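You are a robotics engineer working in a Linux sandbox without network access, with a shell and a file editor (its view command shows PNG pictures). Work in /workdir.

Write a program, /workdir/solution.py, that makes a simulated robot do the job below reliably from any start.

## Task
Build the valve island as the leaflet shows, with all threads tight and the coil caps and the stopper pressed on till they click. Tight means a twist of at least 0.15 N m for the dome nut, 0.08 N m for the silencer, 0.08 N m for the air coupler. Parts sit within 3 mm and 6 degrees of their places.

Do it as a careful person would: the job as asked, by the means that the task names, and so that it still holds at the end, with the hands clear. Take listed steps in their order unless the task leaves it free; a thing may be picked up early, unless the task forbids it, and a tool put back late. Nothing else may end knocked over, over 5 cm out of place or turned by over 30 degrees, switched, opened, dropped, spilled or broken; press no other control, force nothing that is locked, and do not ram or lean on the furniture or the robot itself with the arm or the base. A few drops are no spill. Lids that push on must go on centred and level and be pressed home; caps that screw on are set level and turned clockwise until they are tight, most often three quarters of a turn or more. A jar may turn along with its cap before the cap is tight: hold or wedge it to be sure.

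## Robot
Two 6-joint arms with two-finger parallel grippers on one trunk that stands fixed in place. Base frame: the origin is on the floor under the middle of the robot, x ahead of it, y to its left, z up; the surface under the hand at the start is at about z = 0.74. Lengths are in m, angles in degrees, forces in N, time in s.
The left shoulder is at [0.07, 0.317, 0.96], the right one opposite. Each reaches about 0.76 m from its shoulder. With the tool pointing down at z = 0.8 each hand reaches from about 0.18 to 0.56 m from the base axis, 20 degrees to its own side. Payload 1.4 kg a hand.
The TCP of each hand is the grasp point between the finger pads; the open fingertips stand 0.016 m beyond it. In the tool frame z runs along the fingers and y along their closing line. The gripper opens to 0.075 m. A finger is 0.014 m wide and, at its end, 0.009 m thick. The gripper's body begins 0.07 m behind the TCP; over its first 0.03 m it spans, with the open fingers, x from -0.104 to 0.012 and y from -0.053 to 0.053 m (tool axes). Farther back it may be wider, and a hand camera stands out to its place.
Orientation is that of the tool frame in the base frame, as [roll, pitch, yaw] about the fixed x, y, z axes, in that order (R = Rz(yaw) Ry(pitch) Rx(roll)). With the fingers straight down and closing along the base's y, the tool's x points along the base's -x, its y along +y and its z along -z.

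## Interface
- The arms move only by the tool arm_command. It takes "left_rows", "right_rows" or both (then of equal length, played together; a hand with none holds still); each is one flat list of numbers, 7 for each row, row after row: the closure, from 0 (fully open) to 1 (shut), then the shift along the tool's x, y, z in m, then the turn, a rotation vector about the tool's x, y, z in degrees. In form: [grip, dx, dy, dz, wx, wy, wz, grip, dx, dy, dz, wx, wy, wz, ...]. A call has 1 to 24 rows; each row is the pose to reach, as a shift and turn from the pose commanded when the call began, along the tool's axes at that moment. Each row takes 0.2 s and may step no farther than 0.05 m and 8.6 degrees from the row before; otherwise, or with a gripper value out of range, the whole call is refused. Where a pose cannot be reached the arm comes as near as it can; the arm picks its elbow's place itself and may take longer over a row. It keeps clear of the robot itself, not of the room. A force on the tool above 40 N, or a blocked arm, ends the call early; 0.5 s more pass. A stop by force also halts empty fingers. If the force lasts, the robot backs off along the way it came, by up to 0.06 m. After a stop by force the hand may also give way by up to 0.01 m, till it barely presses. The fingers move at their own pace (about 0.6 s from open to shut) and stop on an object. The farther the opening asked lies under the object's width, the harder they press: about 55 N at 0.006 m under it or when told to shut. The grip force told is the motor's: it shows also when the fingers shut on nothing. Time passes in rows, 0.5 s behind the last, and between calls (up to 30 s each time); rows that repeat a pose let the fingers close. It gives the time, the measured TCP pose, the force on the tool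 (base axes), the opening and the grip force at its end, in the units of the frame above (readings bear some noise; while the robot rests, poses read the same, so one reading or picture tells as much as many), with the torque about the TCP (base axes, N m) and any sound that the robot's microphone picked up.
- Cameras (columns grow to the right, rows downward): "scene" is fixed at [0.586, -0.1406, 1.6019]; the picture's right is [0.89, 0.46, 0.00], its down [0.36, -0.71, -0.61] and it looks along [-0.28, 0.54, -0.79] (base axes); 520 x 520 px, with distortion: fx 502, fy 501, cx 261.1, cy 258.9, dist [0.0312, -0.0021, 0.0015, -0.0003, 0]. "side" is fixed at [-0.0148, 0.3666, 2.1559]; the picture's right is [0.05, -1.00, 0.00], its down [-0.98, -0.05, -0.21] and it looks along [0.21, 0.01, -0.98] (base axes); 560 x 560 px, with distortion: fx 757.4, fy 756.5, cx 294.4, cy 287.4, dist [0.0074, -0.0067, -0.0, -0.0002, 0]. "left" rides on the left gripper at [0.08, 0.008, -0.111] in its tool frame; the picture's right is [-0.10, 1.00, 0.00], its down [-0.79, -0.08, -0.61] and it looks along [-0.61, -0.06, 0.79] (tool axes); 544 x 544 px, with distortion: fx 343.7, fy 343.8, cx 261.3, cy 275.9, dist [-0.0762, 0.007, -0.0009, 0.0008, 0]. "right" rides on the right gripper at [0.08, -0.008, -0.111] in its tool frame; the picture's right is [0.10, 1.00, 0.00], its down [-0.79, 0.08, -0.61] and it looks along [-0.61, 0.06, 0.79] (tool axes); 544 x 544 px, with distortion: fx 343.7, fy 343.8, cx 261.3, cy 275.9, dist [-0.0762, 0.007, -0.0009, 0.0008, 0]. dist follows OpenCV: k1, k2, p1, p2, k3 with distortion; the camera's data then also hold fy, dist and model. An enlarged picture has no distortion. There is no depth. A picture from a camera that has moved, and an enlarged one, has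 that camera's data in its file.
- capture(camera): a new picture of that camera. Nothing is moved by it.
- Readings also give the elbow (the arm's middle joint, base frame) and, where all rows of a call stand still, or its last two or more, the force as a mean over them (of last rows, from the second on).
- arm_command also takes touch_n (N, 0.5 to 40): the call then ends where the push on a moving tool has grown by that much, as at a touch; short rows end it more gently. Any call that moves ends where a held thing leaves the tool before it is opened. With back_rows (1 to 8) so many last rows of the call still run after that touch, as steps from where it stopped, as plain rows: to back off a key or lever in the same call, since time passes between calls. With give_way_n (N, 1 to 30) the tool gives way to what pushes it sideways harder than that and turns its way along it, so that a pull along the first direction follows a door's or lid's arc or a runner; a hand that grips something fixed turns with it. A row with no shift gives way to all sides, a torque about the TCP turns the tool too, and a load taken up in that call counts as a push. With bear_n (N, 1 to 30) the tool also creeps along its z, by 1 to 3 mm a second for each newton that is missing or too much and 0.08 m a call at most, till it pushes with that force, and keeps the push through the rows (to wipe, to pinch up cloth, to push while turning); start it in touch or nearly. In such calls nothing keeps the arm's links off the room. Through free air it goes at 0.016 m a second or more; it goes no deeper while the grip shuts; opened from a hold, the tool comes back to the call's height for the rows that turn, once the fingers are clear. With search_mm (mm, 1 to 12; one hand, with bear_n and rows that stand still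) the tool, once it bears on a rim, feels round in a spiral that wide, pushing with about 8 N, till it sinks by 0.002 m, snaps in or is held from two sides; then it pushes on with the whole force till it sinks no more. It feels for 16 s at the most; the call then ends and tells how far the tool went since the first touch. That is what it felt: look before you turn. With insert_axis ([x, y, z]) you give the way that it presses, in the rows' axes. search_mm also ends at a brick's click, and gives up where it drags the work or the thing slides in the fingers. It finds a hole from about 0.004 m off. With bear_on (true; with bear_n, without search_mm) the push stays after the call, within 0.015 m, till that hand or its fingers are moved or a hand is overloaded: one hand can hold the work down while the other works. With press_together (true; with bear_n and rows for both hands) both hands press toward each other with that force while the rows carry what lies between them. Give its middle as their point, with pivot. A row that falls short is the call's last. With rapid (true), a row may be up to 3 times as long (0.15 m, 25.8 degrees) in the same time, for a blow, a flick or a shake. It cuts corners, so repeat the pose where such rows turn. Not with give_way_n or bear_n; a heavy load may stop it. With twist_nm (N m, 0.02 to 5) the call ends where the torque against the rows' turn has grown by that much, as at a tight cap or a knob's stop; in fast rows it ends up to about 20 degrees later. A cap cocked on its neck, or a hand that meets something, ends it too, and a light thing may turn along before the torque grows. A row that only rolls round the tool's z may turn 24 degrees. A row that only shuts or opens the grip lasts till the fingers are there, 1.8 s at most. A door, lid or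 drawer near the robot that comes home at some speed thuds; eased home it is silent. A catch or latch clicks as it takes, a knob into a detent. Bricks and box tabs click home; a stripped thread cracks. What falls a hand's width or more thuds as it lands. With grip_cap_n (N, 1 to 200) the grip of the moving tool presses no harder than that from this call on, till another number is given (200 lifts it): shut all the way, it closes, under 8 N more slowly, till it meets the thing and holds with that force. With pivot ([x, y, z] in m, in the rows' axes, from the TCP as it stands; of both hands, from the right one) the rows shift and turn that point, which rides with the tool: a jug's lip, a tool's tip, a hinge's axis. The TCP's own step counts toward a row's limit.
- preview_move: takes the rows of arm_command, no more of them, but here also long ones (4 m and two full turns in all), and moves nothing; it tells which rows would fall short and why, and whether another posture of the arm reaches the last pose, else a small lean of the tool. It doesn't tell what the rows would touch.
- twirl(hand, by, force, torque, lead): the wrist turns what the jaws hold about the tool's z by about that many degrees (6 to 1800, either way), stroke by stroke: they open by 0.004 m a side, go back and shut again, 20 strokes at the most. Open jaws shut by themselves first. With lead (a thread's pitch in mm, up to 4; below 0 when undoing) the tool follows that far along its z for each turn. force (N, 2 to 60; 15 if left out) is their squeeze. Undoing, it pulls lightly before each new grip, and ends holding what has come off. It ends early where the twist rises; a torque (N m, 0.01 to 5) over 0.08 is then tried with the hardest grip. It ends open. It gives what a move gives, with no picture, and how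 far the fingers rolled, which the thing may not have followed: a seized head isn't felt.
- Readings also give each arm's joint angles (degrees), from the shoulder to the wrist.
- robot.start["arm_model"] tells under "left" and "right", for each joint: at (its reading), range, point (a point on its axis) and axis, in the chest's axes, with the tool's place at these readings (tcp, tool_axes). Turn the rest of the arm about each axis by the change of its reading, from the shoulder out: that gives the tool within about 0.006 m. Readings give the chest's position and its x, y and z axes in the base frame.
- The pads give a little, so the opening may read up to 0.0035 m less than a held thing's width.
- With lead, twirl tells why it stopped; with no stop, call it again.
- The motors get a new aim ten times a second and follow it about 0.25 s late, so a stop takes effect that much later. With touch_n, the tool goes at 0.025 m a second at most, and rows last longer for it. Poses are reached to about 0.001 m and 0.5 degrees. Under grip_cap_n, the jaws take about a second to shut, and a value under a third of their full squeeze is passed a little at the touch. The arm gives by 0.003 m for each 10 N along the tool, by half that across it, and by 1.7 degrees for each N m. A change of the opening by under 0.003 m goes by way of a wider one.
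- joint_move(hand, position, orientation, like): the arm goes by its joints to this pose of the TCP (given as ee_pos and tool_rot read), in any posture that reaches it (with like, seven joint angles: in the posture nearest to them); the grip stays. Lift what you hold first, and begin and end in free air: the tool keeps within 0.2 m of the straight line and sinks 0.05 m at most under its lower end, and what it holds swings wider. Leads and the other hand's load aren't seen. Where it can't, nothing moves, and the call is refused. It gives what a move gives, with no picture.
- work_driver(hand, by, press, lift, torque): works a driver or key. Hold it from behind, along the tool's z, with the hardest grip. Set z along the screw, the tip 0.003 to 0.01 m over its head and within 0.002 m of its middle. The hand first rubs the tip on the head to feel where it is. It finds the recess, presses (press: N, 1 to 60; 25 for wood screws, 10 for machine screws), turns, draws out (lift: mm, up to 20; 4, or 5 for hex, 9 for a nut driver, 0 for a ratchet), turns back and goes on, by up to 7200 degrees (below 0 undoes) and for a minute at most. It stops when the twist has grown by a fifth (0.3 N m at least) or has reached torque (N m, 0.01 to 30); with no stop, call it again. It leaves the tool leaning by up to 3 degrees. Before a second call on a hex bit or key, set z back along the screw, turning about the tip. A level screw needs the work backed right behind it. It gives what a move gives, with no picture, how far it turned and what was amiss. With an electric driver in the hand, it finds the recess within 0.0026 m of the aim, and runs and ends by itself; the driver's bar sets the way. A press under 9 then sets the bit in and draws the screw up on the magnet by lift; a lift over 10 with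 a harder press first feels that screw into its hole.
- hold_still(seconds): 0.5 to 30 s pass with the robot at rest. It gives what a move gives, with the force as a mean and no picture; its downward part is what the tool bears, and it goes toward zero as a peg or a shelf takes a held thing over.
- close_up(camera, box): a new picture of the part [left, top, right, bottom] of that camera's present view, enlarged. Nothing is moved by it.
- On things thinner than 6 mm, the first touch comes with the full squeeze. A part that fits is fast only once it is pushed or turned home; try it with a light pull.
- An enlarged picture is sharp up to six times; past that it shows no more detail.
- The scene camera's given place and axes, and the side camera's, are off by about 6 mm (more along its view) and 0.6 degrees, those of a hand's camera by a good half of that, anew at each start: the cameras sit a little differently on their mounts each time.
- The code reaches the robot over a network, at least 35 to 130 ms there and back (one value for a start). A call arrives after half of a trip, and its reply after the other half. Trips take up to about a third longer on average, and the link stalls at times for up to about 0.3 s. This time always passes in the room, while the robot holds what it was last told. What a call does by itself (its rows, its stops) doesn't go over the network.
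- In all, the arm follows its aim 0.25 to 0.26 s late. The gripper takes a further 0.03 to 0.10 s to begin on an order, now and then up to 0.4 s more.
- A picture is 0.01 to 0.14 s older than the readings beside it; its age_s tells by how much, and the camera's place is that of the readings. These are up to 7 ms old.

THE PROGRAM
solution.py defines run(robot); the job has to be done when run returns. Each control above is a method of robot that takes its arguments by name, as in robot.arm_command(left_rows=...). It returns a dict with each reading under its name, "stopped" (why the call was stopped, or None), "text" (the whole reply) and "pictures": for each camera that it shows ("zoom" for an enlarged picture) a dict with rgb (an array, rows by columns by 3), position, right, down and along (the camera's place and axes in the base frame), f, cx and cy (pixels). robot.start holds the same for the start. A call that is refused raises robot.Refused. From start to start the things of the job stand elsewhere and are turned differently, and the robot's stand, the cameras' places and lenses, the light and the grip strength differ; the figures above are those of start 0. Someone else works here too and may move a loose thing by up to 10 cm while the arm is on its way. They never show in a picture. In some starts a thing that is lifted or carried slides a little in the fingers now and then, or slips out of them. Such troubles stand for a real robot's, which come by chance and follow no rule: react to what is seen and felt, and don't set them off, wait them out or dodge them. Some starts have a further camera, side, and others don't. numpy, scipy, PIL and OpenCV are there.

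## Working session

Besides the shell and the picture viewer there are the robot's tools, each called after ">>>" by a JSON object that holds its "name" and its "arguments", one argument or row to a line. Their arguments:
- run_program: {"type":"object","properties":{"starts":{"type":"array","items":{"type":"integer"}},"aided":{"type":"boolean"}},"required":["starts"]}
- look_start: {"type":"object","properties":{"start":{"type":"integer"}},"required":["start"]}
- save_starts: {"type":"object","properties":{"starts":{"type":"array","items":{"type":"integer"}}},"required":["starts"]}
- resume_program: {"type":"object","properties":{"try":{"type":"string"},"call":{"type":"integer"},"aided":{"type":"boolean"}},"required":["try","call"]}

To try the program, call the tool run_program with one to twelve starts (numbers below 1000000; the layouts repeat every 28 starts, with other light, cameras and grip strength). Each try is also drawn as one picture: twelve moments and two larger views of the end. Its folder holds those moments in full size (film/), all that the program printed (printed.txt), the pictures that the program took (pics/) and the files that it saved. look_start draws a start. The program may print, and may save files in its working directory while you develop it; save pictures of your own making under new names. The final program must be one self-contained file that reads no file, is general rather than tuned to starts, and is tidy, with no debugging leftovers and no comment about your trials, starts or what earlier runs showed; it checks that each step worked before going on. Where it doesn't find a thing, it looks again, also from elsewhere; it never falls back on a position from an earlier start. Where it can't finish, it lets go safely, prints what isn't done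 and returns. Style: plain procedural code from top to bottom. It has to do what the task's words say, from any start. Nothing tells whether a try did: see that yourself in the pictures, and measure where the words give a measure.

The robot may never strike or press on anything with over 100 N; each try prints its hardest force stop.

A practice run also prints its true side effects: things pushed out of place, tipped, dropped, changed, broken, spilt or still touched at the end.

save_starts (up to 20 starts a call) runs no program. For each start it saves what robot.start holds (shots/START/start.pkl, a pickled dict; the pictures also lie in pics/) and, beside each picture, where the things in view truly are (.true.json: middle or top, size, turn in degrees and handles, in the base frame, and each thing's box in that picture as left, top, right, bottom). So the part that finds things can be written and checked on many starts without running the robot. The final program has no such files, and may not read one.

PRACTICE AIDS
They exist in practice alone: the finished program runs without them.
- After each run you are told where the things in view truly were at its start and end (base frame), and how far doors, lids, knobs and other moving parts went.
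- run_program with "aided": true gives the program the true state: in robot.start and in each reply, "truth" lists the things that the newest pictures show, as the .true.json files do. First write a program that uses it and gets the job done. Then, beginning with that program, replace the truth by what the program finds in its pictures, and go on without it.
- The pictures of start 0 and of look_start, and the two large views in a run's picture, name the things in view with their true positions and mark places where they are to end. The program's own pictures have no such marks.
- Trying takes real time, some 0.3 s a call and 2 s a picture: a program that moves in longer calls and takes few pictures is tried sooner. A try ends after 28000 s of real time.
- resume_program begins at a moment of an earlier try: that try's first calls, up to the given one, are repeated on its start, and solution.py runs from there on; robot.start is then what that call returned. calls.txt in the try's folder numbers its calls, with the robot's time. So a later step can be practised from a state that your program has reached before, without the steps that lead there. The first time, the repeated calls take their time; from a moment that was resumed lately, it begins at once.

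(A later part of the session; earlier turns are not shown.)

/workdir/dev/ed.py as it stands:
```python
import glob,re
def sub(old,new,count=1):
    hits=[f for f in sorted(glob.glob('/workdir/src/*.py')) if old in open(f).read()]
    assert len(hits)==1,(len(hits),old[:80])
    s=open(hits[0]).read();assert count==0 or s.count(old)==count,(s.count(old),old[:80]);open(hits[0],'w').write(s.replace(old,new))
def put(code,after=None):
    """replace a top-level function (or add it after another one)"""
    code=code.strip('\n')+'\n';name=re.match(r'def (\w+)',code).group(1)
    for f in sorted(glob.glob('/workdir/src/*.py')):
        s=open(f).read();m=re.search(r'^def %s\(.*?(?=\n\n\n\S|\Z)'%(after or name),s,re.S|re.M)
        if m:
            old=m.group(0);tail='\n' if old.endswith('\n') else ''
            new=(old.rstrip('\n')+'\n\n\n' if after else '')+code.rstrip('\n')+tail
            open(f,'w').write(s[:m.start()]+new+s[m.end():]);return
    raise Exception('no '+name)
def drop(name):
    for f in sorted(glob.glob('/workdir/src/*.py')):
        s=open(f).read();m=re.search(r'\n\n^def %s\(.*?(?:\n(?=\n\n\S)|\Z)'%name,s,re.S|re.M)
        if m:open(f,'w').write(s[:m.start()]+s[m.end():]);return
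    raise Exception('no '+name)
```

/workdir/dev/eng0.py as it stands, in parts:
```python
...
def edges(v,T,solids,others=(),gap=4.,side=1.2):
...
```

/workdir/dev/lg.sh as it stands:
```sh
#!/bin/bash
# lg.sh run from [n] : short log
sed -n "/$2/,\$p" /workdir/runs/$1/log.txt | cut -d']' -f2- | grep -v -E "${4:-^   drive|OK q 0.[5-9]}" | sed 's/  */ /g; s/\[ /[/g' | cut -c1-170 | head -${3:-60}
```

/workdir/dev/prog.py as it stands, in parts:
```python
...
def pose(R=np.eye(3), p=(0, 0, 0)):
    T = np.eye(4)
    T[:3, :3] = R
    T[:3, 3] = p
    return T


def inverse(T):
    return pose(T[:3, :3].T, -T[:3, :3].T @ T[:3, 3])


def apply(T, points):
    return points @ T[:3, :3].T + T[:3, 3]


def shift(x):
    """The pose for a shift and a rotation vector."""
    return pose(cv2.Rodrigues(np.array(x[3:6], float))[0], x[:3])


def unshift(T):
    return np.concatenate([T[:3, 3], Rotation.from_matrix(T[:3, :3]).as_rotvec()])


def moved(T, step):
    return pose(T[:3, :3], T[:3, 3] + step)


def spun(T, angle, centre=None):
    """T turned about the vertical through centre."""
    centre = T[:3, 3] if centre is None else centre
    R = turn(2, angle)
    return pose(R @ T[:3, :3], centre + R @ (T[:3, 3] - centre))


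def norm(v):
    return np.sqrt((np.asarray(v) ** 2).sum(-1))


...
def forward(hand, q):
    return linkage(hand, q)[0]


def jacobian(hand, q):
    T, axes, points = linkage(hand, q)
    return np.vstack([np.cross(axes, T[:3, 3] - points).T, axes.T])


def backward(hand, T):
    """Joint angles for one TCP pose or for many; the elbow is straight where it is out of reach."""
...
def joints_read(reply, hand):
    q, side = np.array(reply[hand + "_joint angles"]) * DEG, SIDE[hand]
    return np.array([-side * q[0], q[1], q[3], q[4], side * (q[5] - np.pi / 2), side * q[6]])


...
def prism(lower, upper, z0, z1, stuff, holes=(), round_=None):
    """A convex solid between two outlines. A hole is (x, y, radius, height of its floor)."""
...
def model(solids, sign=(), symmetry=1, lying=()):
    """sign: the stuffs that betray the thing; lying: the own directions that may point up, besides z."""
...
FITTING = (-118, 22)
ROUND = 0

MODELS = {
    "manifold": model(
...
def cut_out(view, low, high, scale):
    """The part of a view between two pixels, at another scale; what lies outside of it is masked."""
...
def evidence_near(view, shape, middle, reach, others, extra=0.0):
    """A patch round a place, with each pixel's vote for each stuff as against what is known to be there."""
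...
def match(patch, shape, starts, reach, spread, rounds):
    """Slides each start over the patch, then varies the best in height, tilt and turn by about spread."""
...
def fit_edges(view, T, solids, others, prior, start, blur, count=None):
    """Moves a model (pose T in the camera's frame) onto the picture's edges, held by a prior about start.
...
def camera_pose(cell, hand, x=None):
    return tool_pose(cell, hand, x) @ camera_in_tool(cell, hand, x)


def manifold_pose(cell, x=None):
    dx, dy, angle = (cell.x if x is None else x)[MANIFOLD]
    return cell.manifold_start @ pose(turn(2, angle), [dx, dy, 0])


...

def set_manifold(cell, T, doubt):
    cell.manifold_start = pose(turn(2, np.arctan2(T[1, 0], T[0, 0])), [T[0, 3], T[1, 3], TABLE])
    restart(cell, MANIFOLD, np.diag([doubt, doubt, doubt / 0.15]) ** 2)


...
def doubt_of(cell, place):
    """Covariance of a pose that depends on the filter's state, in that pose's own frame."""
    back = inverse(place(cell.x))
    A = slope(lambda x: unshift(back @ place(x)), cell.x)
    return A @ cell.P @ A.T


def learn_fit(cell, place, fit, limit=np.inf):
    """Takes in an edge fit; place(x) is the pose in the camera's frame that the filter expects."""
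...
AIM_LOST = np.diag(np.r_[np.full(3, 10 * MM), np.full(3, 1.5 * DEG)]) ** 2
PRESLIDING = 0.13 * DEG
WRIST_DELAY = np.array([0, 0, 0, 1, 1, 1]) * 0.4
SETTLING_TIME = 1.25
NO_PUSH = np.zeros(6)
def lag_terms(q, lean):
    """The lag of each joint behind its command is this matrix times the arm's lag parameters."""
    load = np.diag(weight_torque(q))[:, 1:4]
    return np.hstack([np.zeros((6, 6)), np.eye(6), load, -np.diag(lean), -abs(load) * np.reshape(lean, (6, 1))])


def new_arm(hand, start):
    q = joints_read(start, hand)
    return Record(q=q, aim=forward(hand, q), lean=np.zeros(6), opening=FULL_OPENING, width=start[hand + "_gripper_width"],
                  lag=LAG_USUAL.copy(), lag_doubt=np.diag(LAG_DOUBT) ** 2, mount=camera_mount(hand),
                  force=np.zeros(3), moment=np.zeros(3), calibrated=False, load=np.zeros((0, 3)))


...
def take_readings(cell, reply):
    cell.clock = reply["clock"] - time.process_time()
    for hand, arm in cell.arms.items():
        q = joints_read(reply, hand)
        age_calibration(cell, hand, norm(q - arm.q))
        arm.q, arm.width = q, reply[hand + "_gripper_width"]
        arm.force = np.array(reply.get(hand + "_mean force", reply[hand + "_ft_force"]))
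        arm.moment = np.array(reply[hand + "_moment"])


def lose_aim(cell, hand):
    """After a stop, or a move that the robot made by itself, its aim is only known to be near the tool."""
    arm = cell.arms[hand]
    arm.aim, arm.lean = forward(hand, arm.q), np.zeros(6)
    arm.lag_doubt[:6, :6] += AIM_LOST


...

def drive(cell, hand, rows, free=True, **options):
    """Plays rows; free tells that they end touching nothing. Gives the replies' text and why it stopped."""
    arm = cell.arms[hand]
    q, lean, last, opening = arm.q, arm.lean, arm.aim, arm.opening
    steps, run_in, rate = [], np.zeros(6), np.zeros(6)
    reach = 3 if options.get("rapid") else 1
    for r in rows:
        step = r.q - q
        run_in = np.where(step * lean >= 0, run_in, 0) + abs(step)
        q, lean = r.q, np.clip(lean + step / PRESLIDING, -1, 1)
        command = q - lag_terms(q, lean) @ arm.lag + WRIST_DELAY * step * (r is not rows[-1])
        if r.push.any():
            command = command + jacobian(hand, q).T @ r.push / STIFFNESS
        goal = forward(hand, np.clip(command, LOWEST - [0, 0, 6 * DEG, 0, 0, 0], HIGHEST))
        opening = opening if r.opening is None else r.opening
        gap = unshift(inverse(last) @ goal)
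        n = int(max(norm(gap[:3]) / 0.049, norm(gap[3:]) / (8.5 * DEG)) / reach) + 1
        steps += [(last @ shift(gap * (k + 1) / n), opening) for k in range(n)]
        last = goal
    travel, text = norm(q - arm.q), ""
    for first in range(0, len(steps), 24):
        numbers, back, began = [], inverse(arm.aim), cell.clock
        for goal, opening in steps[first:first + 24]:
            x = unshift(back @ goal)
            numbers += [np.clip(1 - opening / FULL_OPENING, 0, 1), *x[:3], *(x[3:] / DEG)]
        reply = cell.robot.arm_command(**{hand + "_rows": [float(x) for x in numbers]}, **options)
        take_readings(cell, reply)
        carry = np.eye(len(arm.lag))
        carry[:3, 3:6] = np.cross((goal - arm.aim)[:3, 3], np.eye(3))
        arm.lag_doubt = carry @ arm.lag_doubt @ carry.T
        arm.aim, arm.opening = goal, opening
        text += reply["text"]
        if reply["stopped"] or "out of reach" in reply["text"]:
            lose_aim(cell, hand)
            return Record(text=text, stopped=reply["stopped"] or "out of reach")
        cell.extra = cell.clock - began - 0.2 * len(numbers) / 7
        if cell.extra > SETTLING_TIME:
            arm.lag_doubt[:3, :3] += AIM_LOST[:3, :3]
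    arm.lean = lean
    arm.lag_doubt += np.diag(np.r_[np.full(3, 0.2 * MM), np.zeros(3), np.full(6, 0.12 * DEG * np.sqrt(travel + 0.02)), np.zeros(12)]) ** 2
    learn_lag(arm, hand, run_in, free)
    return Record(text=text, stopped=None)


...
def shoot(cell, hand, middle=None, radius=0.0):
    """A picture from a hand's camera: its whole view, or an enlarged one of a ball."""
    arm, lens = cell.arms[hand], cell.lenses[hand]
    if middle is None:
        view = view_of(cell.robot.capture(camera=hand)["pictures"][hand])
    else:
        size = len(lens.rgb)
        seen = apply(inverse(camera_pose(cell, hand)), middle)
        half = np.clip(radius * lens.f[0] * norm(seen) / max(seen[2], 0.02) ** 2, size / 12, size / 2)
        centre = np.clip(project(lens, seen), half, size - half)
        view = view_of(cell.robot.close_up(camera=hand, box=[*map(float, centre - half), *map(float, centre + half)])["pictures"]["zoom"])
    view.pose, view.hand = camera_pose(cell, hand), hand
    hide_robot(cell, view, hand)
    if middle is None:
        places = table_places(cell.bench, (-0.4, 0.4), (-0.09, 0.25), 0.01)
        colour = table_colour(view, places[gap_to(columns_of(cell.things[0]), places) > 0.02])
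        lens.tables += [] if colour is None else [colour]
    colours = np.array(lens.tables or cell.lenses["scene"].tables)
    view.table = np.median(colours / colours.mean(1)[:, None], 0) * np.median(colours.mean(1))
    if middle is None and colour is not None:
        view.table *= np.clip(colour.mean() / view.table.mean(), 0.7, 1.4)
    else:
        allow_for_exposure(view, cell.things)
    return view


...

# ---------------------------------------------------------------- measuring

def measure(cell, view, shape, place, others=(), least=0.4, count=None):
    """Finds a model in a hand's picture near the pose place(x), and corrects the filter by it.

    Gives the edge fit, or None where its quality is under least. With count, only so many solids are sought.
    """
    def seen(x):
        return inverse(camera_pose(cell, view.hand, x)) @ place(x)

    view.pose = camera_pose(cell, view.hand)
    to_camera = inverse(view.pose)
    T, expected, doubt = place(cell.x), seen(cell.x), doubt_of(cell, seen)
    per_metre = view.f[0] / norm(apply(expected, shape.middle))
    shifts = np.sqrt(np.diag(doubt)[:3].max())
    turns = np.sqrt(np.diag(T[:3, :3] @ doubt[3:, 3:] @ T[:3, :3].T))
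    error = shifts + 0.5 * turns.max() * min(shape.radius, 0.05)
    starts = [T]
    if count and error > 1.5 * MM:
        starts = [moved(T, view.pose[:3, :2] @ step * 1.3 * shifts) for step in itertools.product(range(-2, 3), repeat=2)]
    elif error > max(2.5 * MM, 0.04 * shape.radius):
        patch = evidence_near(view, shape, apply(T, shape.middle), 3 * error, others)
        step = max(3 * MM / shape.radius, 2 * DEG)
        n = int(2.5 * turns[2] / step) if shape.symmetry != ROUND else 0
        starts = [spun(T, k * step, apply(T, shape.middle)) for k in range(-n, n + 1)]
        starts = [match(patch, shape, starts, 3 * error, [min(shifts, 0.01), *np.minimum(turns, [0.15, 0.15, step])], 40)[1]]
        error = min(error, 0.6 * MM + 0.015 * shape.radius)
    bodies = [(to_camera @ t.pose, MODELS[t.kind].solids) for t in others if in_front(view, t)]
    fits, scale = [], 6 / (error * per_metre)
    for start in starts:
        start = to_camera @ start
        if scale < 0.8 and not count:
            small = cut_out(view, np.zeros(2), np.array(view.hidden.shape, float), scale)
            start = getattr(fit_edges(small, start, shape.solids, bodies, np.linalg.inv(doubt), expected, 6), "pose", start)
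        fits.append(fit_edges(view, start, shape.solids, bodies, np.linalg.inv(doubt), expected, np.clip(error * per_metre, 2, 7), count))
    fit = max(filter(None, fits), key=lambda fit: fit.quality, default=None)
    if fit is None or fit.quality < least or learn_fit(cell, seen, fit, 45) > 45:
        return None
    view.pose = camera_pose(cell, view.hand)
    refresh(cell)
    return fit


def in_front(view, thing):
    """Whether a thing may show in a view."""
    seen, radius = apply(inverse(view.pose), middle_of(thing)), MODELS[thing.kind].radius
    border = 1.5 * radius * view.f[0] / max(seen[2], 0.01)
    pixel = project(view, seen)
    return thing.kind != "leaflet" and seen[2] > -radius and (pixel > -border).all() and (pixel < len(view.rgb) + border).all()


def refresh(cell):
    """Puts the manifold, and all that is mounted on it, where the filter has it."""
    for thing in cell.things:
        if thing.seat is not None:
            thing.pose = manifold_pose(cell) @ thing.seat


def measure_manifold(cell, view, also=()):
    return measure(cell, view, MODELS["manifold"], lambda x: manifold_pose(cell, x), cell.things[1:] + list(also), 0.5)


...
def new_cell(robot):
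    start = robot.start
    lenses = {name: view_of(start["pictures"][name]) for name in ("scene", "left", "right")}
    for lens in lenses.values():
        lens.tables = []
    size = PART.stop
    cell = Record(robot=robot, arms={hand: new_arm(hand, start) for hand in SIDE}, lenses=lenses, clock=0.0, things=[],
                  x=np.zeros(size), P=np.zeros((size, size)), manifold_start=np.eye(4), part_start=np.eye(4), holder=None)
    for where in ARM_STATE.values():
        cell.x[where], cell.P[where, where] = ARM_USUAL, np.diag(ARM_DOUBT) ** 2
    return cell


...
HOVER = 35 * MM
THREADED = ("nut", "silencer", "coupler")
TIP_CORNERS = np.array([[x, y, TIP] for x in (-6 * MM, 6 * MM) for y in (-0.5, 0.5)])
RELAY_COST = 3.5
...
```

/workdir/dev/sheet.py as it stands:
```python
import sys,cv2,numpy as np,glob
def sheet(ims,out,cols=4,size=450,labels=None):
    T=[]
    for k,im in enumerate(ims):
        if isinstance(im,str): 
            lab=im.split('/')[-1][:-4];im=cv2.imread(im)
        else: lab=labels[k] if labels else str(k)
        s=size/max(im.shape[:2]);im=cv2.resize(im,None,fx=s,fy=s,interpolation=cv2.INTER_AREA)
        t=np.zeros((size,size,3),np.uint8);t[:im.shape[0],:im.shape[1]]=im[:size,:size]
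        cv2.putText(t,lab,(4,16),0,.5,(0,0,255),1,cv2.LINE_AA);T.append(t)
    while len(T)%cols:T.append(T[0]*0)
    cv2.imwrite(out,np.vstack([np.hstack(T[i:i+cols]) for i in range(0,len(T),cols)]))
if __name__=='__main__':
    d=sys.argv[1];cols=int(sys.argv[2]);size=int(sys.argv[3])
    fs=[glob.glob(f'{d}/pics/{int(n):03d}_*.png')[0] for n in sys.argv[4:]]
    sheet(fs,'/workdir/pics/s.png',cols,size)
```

```bash
cd /workdir; cat > dev/t.py <<'E'
from ed import *
# ---- lag filter
put('''
def learn_lag(arm, hand, free):
    """Compares where the joints came to rest with their command, and judges from that which way they lean."""
    command = backward(hand, arm.aim)
    friction = -lag_terms(arm.q, np.ones(6))[:, 15:] @ arm.lag[15:]
    A = lag_terms(arm.q, arm.lean)
    A[:, :6] = np.linalg.pinv(jacobian(hand, command), 0.01)
    gap = arm.q - command - A @ arm.lag
    noise = A[:, :6] @ AIM_SCATTER @ A[:, :6].T + np.diag(0.05 * DEG + friction * np.exp(-arm.run_in / (0.35 * DEG))) ** 2
    if free and gap @ np.linalg.solve(A @ arm.lag_doubt @ A.T + noise, gap) > 20:
        free = (abs(arm.q - command - lag_terms(arm.q, np.zeros(6)) @ arm.lag) > friction + 0.5 * DEG).any()
        arm.lag_doubt[:3, :3] += AIM_LOST[:3, :3] * free
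    if free:
        gain = arm.lag_doubt @ A.T @ np.linalg.inv(A @ arm.lag_doubt @ A.T + noise)
        arm.lag = arm.lag + gain @ gap
        arm.lag_doubt = arm.lag_doubt - gain @ A @ arm.lag_doubt
        arm.aim = pose(shift(arm.lag[:6])[:3, :3] @ arm.aim[:3, :3], arm.aim[:3, 3] + arm.lag[:3])
        arm.lag[:6] = 0
    bias = lag_terms(arm.q, np.zeros(6)) @ arm.lag
    felt = np.clip((backward(hand, arm.aim) + bias - arm.q) / np.maximum(friction, 0.1 * DEG), -1, 1)
    arm.run_in = arm.run_in * free
    arm.lean = np.where(arm.run_in > 0.6 * DEG, arm.lean, felt)
''')
sub('''PRESLIDING = 0.13 * DEG''','''AIM_SCATTER = np.diag(np.r_[0.5 * MM, 0.5 * MM, 0.75 * MM, np.full(3, 0.15 * DEG)]) ** 2
PRESLIDING = 0.13 * DEG''')
sub('SETTLING_TIME = 1.25','SETTLING_TIME = 1.15')
sub('lean=np.zeros(6), opening=FULL_OPENING, width=start[hand + "_gripper_width"],\n                  lag=','lean=np.zeros(6), run_in=np.zeros(6),\n                  opening=FULL_OPENING, width=start[hand + "_gripper_width"],\n                  lag=')
sub('arm.aim, arm.lean = forward(hand, arm.q), np.zeros(6)','arm.aim, arm.lean, arm.run_in = forward(hand, arm.q), np.zeros(6), np.zeros(6)')
sub('''    for hand, arm in cell.arms.items():
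        q = joints_read(reply, hand)''','''    cell.sounds += reply["text"].partition("heard:")[2].partition("\\n")[0]
    for hand, arm in cell.arms.items():
        q = joints_read(reply, hand)''')
put('''
def drive(cell, hand, rows, free=True, **options):
    """Plays rows; free tells that they end touching nothing. Gives whether twist_nm ended them; other stops are mishaps."""
    arm = cell.arms[hand]
    q, lean, run_in, last, opening = arm.q, arm.lean, arm.run_in, arm.aim, arm.opening
    steps = []
    for r in rows:
        step = r.q - q
        run_in = np.where(step * lean >= 0, run_in, 0) + abs(step)
        q, lean = r.q, np.clip(lean + step / PRESLIDING, -1, 1)
        command = q - lag_terms(q, lean) @ arm.lag + WRIST_DELAY * step * (r is not rows[-1])
        if r.push.any():
            command = command + jacobian(hand, q).T @ r.push / STIFFNESS
        goal = forward(hand, np.clip(command, LOWEST - [0, 0, 6 * DEG, 0, 0, 0], HIGHEST))
        opening = opening if r.opening is None else r.opening
        gap = unshift(inverse(last) @ goal)
        n = int(max(norm(gap[:3]) / 0.049, norm(gap[3:]) / (8.5 * DEG))) + 1
        steps += [(last @ shift(gap * (k + 1) / n), opening) for k in range(n)]
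        last = goal
    travel = norm(q - arm.q)
    for first in range(0, len(steps), 24):
        numbers, back, began = [], inverse(arm.aim), cell.clock
        for goal, opening in steps[first:first + 24]:
            x = unshift(back @ goal)
            numbers += [np.clip(1 - opening / FULL_OPENING, 0, 1), *x[:3], *(x[3:] / DEG)]
        reply = cell.robot.arm_command(**{hand + "_rows": [float(x) for x in numbers]}, **options)
        take_readings(cell, reply)
        way = (goal - arm.aim)[:3, 3]
        carry = np.eye(len(arm.lag))
        carry[:3, 3:6] = np.cross(way, np.eye(3))
        arm.lag_doubt = carry @ arm.lag_doubt @ carry.T
        arm.aim, arm.opening = goal, opening
        if reply["stopped"] or "out of reach" in reply["text"]:
            lose_aim(cell, hand)
            if "twist_nm" in options and reply["stopped"] and "left the tool" not in reply["stopped"]:
                return True
            raise RuntimeError(reply["stopped"] or "a pose was out of reach")
        cell.extra = cell.clock - began - 0.2 * len(numbers) / 7
        if cell.extra > SETTLING_TIME:
            arm.lag_doubt[:3, :3] += np.eye(3) * min(MM + 0.03 * norm(way), 0.01) ** 2
    arm.lean, arm.run_in = lean, run_in
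    arm.lag_doubt += np.diag(np.r_[np.full(3, 0.2 * MM), np.zeros(3), np.full(6, 0.08 * DEG * np.sqrt(travel + 0.02)), np.zeros(12)]) ** 2
    learn_lag(arm, hand, free and arm.force[2] < 3)
    return False
''')
# ---- composite work
put('''
def placed(solid, T):
    """A solid moved by a pose that keeps it upright."""
    a, b = apply(T, solid.a) / MM, apply(T, solid.b) / MM
    holes = np.insert(apply(T, solid.holes[:, [0, 1, 3]]), 2, solid.holes[:, 2], 1) / MM
    round_ = None if solid.round is None else np.r_[apply(T, solid.middle)[:2], solid.round[2:]]
    return prism(a[:, :2], b[:, :2], a[0, 2], b[0, 2], solid.stuff, holes, round_)
''',after='hexagon')
put('''
def loosen_manifold(cell, doubt):
    cell.P[MANIFOLD, MANIFOLD] += np.diag([doubt, doubt, doubt / 0.1]) ** 2
''',after='set_manifold')
put('''
def measure_manifold(cell, view):
    """Finds the manifold, with all that sits square on it, in a hand's picture."""
    others = [t for t in cell.things if t.seat is None or t.kind in THREADED]
    return measure(cell, view, cell.work, lambda x: manifold_pose(cell, x), others, 0.5)
''')
put('''
def find_work(cell, view):
    """Measures the manifold, allowing for ever larger shifts if it isn't where it was."""
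    for doubt in (0, 3 * MM, 12 * MM):
        loosen_manifold(cell, doubt)
        if measure_manifold(cell, view):
            return
    raise RuntimeError("the manifold is not where it was")
''',after='measure_manifold')
put('''
def remodel(cell):
    """Joins the manifold and the parts that sit square on it into one model."""
    cell.work = model([placed(solid, t.seat) for t in cell.things if t.seat is not None and t.kind not in THREADED
                       for solid in MODELS[t.kind].solids], sign=["blue"])
    refresh(cell)
''',after='refresh')
put('''
def likely_poses(shape, T, doubt):
    """Poses strewn along those main axes of a pose's doubt that are too wide for one fit to edges."""
    size = np.repeat([1, min(shape.radius, 0.05)], 3)
    spreads, axes = np.linalg.eigh(doubt * np.outer(size, size))
    return [T @ shift(k * np.sqrt(spread) * axis / size) for spread, axis in zip(spreads, axes.T)
            if spread > (1.5 * MM) ** 2 for k in (-1.6, -0.8, 0.8, 1.6)]


def colour_guess(view, shape, T, others, shifts, turns):
    """The pose near T whose colours fit best; shifts and turns (about the base axes) tell how far off T may be."""
    reach = 3 * shifts + 1.5 * turns.max() * min(shape.radius, 0.05)
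    patch = evidence_near(view, shape, apply(T, shape.middle), reach, others)
    step = max(3 * MM / shape.radius, 2 * DEG)
    n = int(2.5 * turns[2] / step) if shape.symmetry != ROUND else 0
    starts = [spun(T, k * step, apply(T, shape.middle)) for k in range(-n, n + 1)]
    return match(patch, shape, starts, reach, [min(shifts, 0.01), *np.minimum(turns, [0.15, 0.15, step])], 40)[1]
''',after='table_places')
sub('''

# ---------------------------------------------------------------- measuring

def measure(''','''

def measure(''')
sub('''

def likely_poses(''','''

# ---------------------------------------------------------------- measuring

def likely_poses(''')
put('''
def measure(cell, view, shape, place, others=(), least=0.4, count=None):
    """Finds a model in a hand's picture near the pose place(x), and corrects the filter by it.

    Gives the edge fit, or None where its quality is under least. With count, only so many solids are sought.
    """
    def seen(x):
        return inverse(camera_pose(cell, view.hand, x)) @ place(x)

    def fit_from(start, error):
        scale = 6 / (error * per_metre)
        start = to_camera @ start
        if scale < 0.8 and not count:
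            small = cut_out(view, np.zeros(2), np.array(view.hidden.shape, float), scale)
            start = getattr(fit_edges(small, start, shape.solids, bodies, prior, expected, 6), "pose", start)
        return fit_edges(view, start, shape.solids, bodies, prior, expected, np.clip(error * per_metre, 2, 7), count)

    view.pose = camera_pose(cell, view.hand)
    to_camera = inverse(view.pose)
    T, expected, doubt = place(cell.x), seen(cell.x), doubt_of(cell, seen)
    prior, per_metre = np.linalg.inv(doubt), view.f[0] / max(norm(apply(expected, shape.middle)), 0.14)
    bodies = [(to_camera @ t.pose, MODELS[t.kind].solids) for t in others if in_front(view, t)]
    shifts = np.sqrt(np.diag(doubt)[:3].max())
    turns = np.sqrt(np.diag(T[:3, :3] @ doubt[3:, 3:] @ T[:3, :3].T))
    error = shifts + 0.5 * turns.max() * min(shape.radius, 0.05)
    fits = [fit_from(T, min(error, 2 * MM + 0.01 * shape.radius))]
    if count and error > 1.5 * MM:
        fits += [fit_from(moved(T, view.pose[:3, :2] @ step * 1.3 * shifts), error) for step in itertools.product(range(-2, 3), repeat=2)]
    elif error > 2.5 * MM:
        fits.append(fit_from(colour_guess(view, shape, T, others, shifts, turns), 0.6 * MM + 0.015 * shape.radius))
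        if max(fit.quality if fit else 0 for fit in fits) < least + 0.2:
            fits += [fit_from(start, 1.5 * MM) for start in likely_poses(shape, T, doubt)]
    fit = max(filter(None, fits), key=lambda fit: fit.quality, default=None)
    if fit is None or fit.quality < least or learn_fit(cell, seen, fit, 45) > 45:
        return None
    view.pose = camera_pose(cell, view.hand)
    refresh(cell)
    return fit
''')
sub('''THREADED = ("nut", "silencer", "coupler")
''','')
sub('''ROUND = 0
''','''ROUND = 0
THREADED = ("nut", "silencer", "coupler")
''')
sub('''clock=0.0, things=[],
                  x=''','''clock=0.0, sounds="",
                  things=[], work=MODELS["manifold"], failures=[], handled=None,
                  x=''')
E
python dev/t.py && python - <<'E'
import sys;sys.path.insert(0,'/workdir/dev')
import glob
from sheet import sheet
f=lambda r,ns:[x for n in ns for x in glob.glob(f'/workdir/runs/{r}/m/{n:03d}_*.jpg')]
sheet(f('023_start7',[10,12,15,19,21])+f('023_start16',[10,12,15,36,37]),'/workdir/pics/s.png',5,380)
E
dev/lg.sh 023_start24 'tilt 44 relay' 12 xxx
```

```text
 plan valve left cost 6.4 site [0. 3. 21.] tilt 44 relay
 drive left 25 err [-0.45 -1.88 -3.38] dq [-0.22 0.26 0.28 -0.05 0.34 0.19] F [-3. -1.8 -0.2] w 34.5 z 61.3 
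 measure 70 valve OK q 0.79 sup 238 strain 7.4 moved [1.46 4.76 -1.09] [0.53 0.18 -0.02]
 drive left 6 err [-1.43 -0.38 1.03] dq [0.06 -0.03 -0.29 0.79 -0.02 0.31] F [-3.4 -1.8 1.2] w 34.5 z 42.9 
 measure 71 valve OK q 0.77 sup 279 strain 6.4 moved [1.17 0.93 0.95] [0.27 -0.06 0.06]
 drive left 5 err [-3.24 -1. -3.16] dq [0.09 -0.22 1.08 -0.41 0.02 -0.3 ] F [-1.9 -2.4 0.9] w 34.5 z 26.8 
 drive left 4 err [4.46 -1.27 0.93] dq [-0.24 0.94 -2.18 1.2 -0.4 0.17] F [3.3 1.3 -1.3] w 6.4 z 66.8 
 MISHAP Exception('take failed')
 drive left 15 err [-0.2 -6.97 1.7 ] dq [0.2 -2. 1.4 0. -0.2 -0.7] F [-0.4 0.7 0.9] w 59.4 z 266.0 T
 plan valve left cost 8.3 site [0. 37. 40.] tilt 35 relay
 drive left 20 err [4.61 5.53 10.27] dq [0.12 0.39 -2.7 1.34 -0.16 0.14] F [-0.3 -0.4 0.6] w 20.8 z 94.6 T
 measure 72 valve OK q 0.40 sup 68 strain 18.2 moved [8.91 -1.45 -5.42] [-0.63 -8.17 8.89]
```

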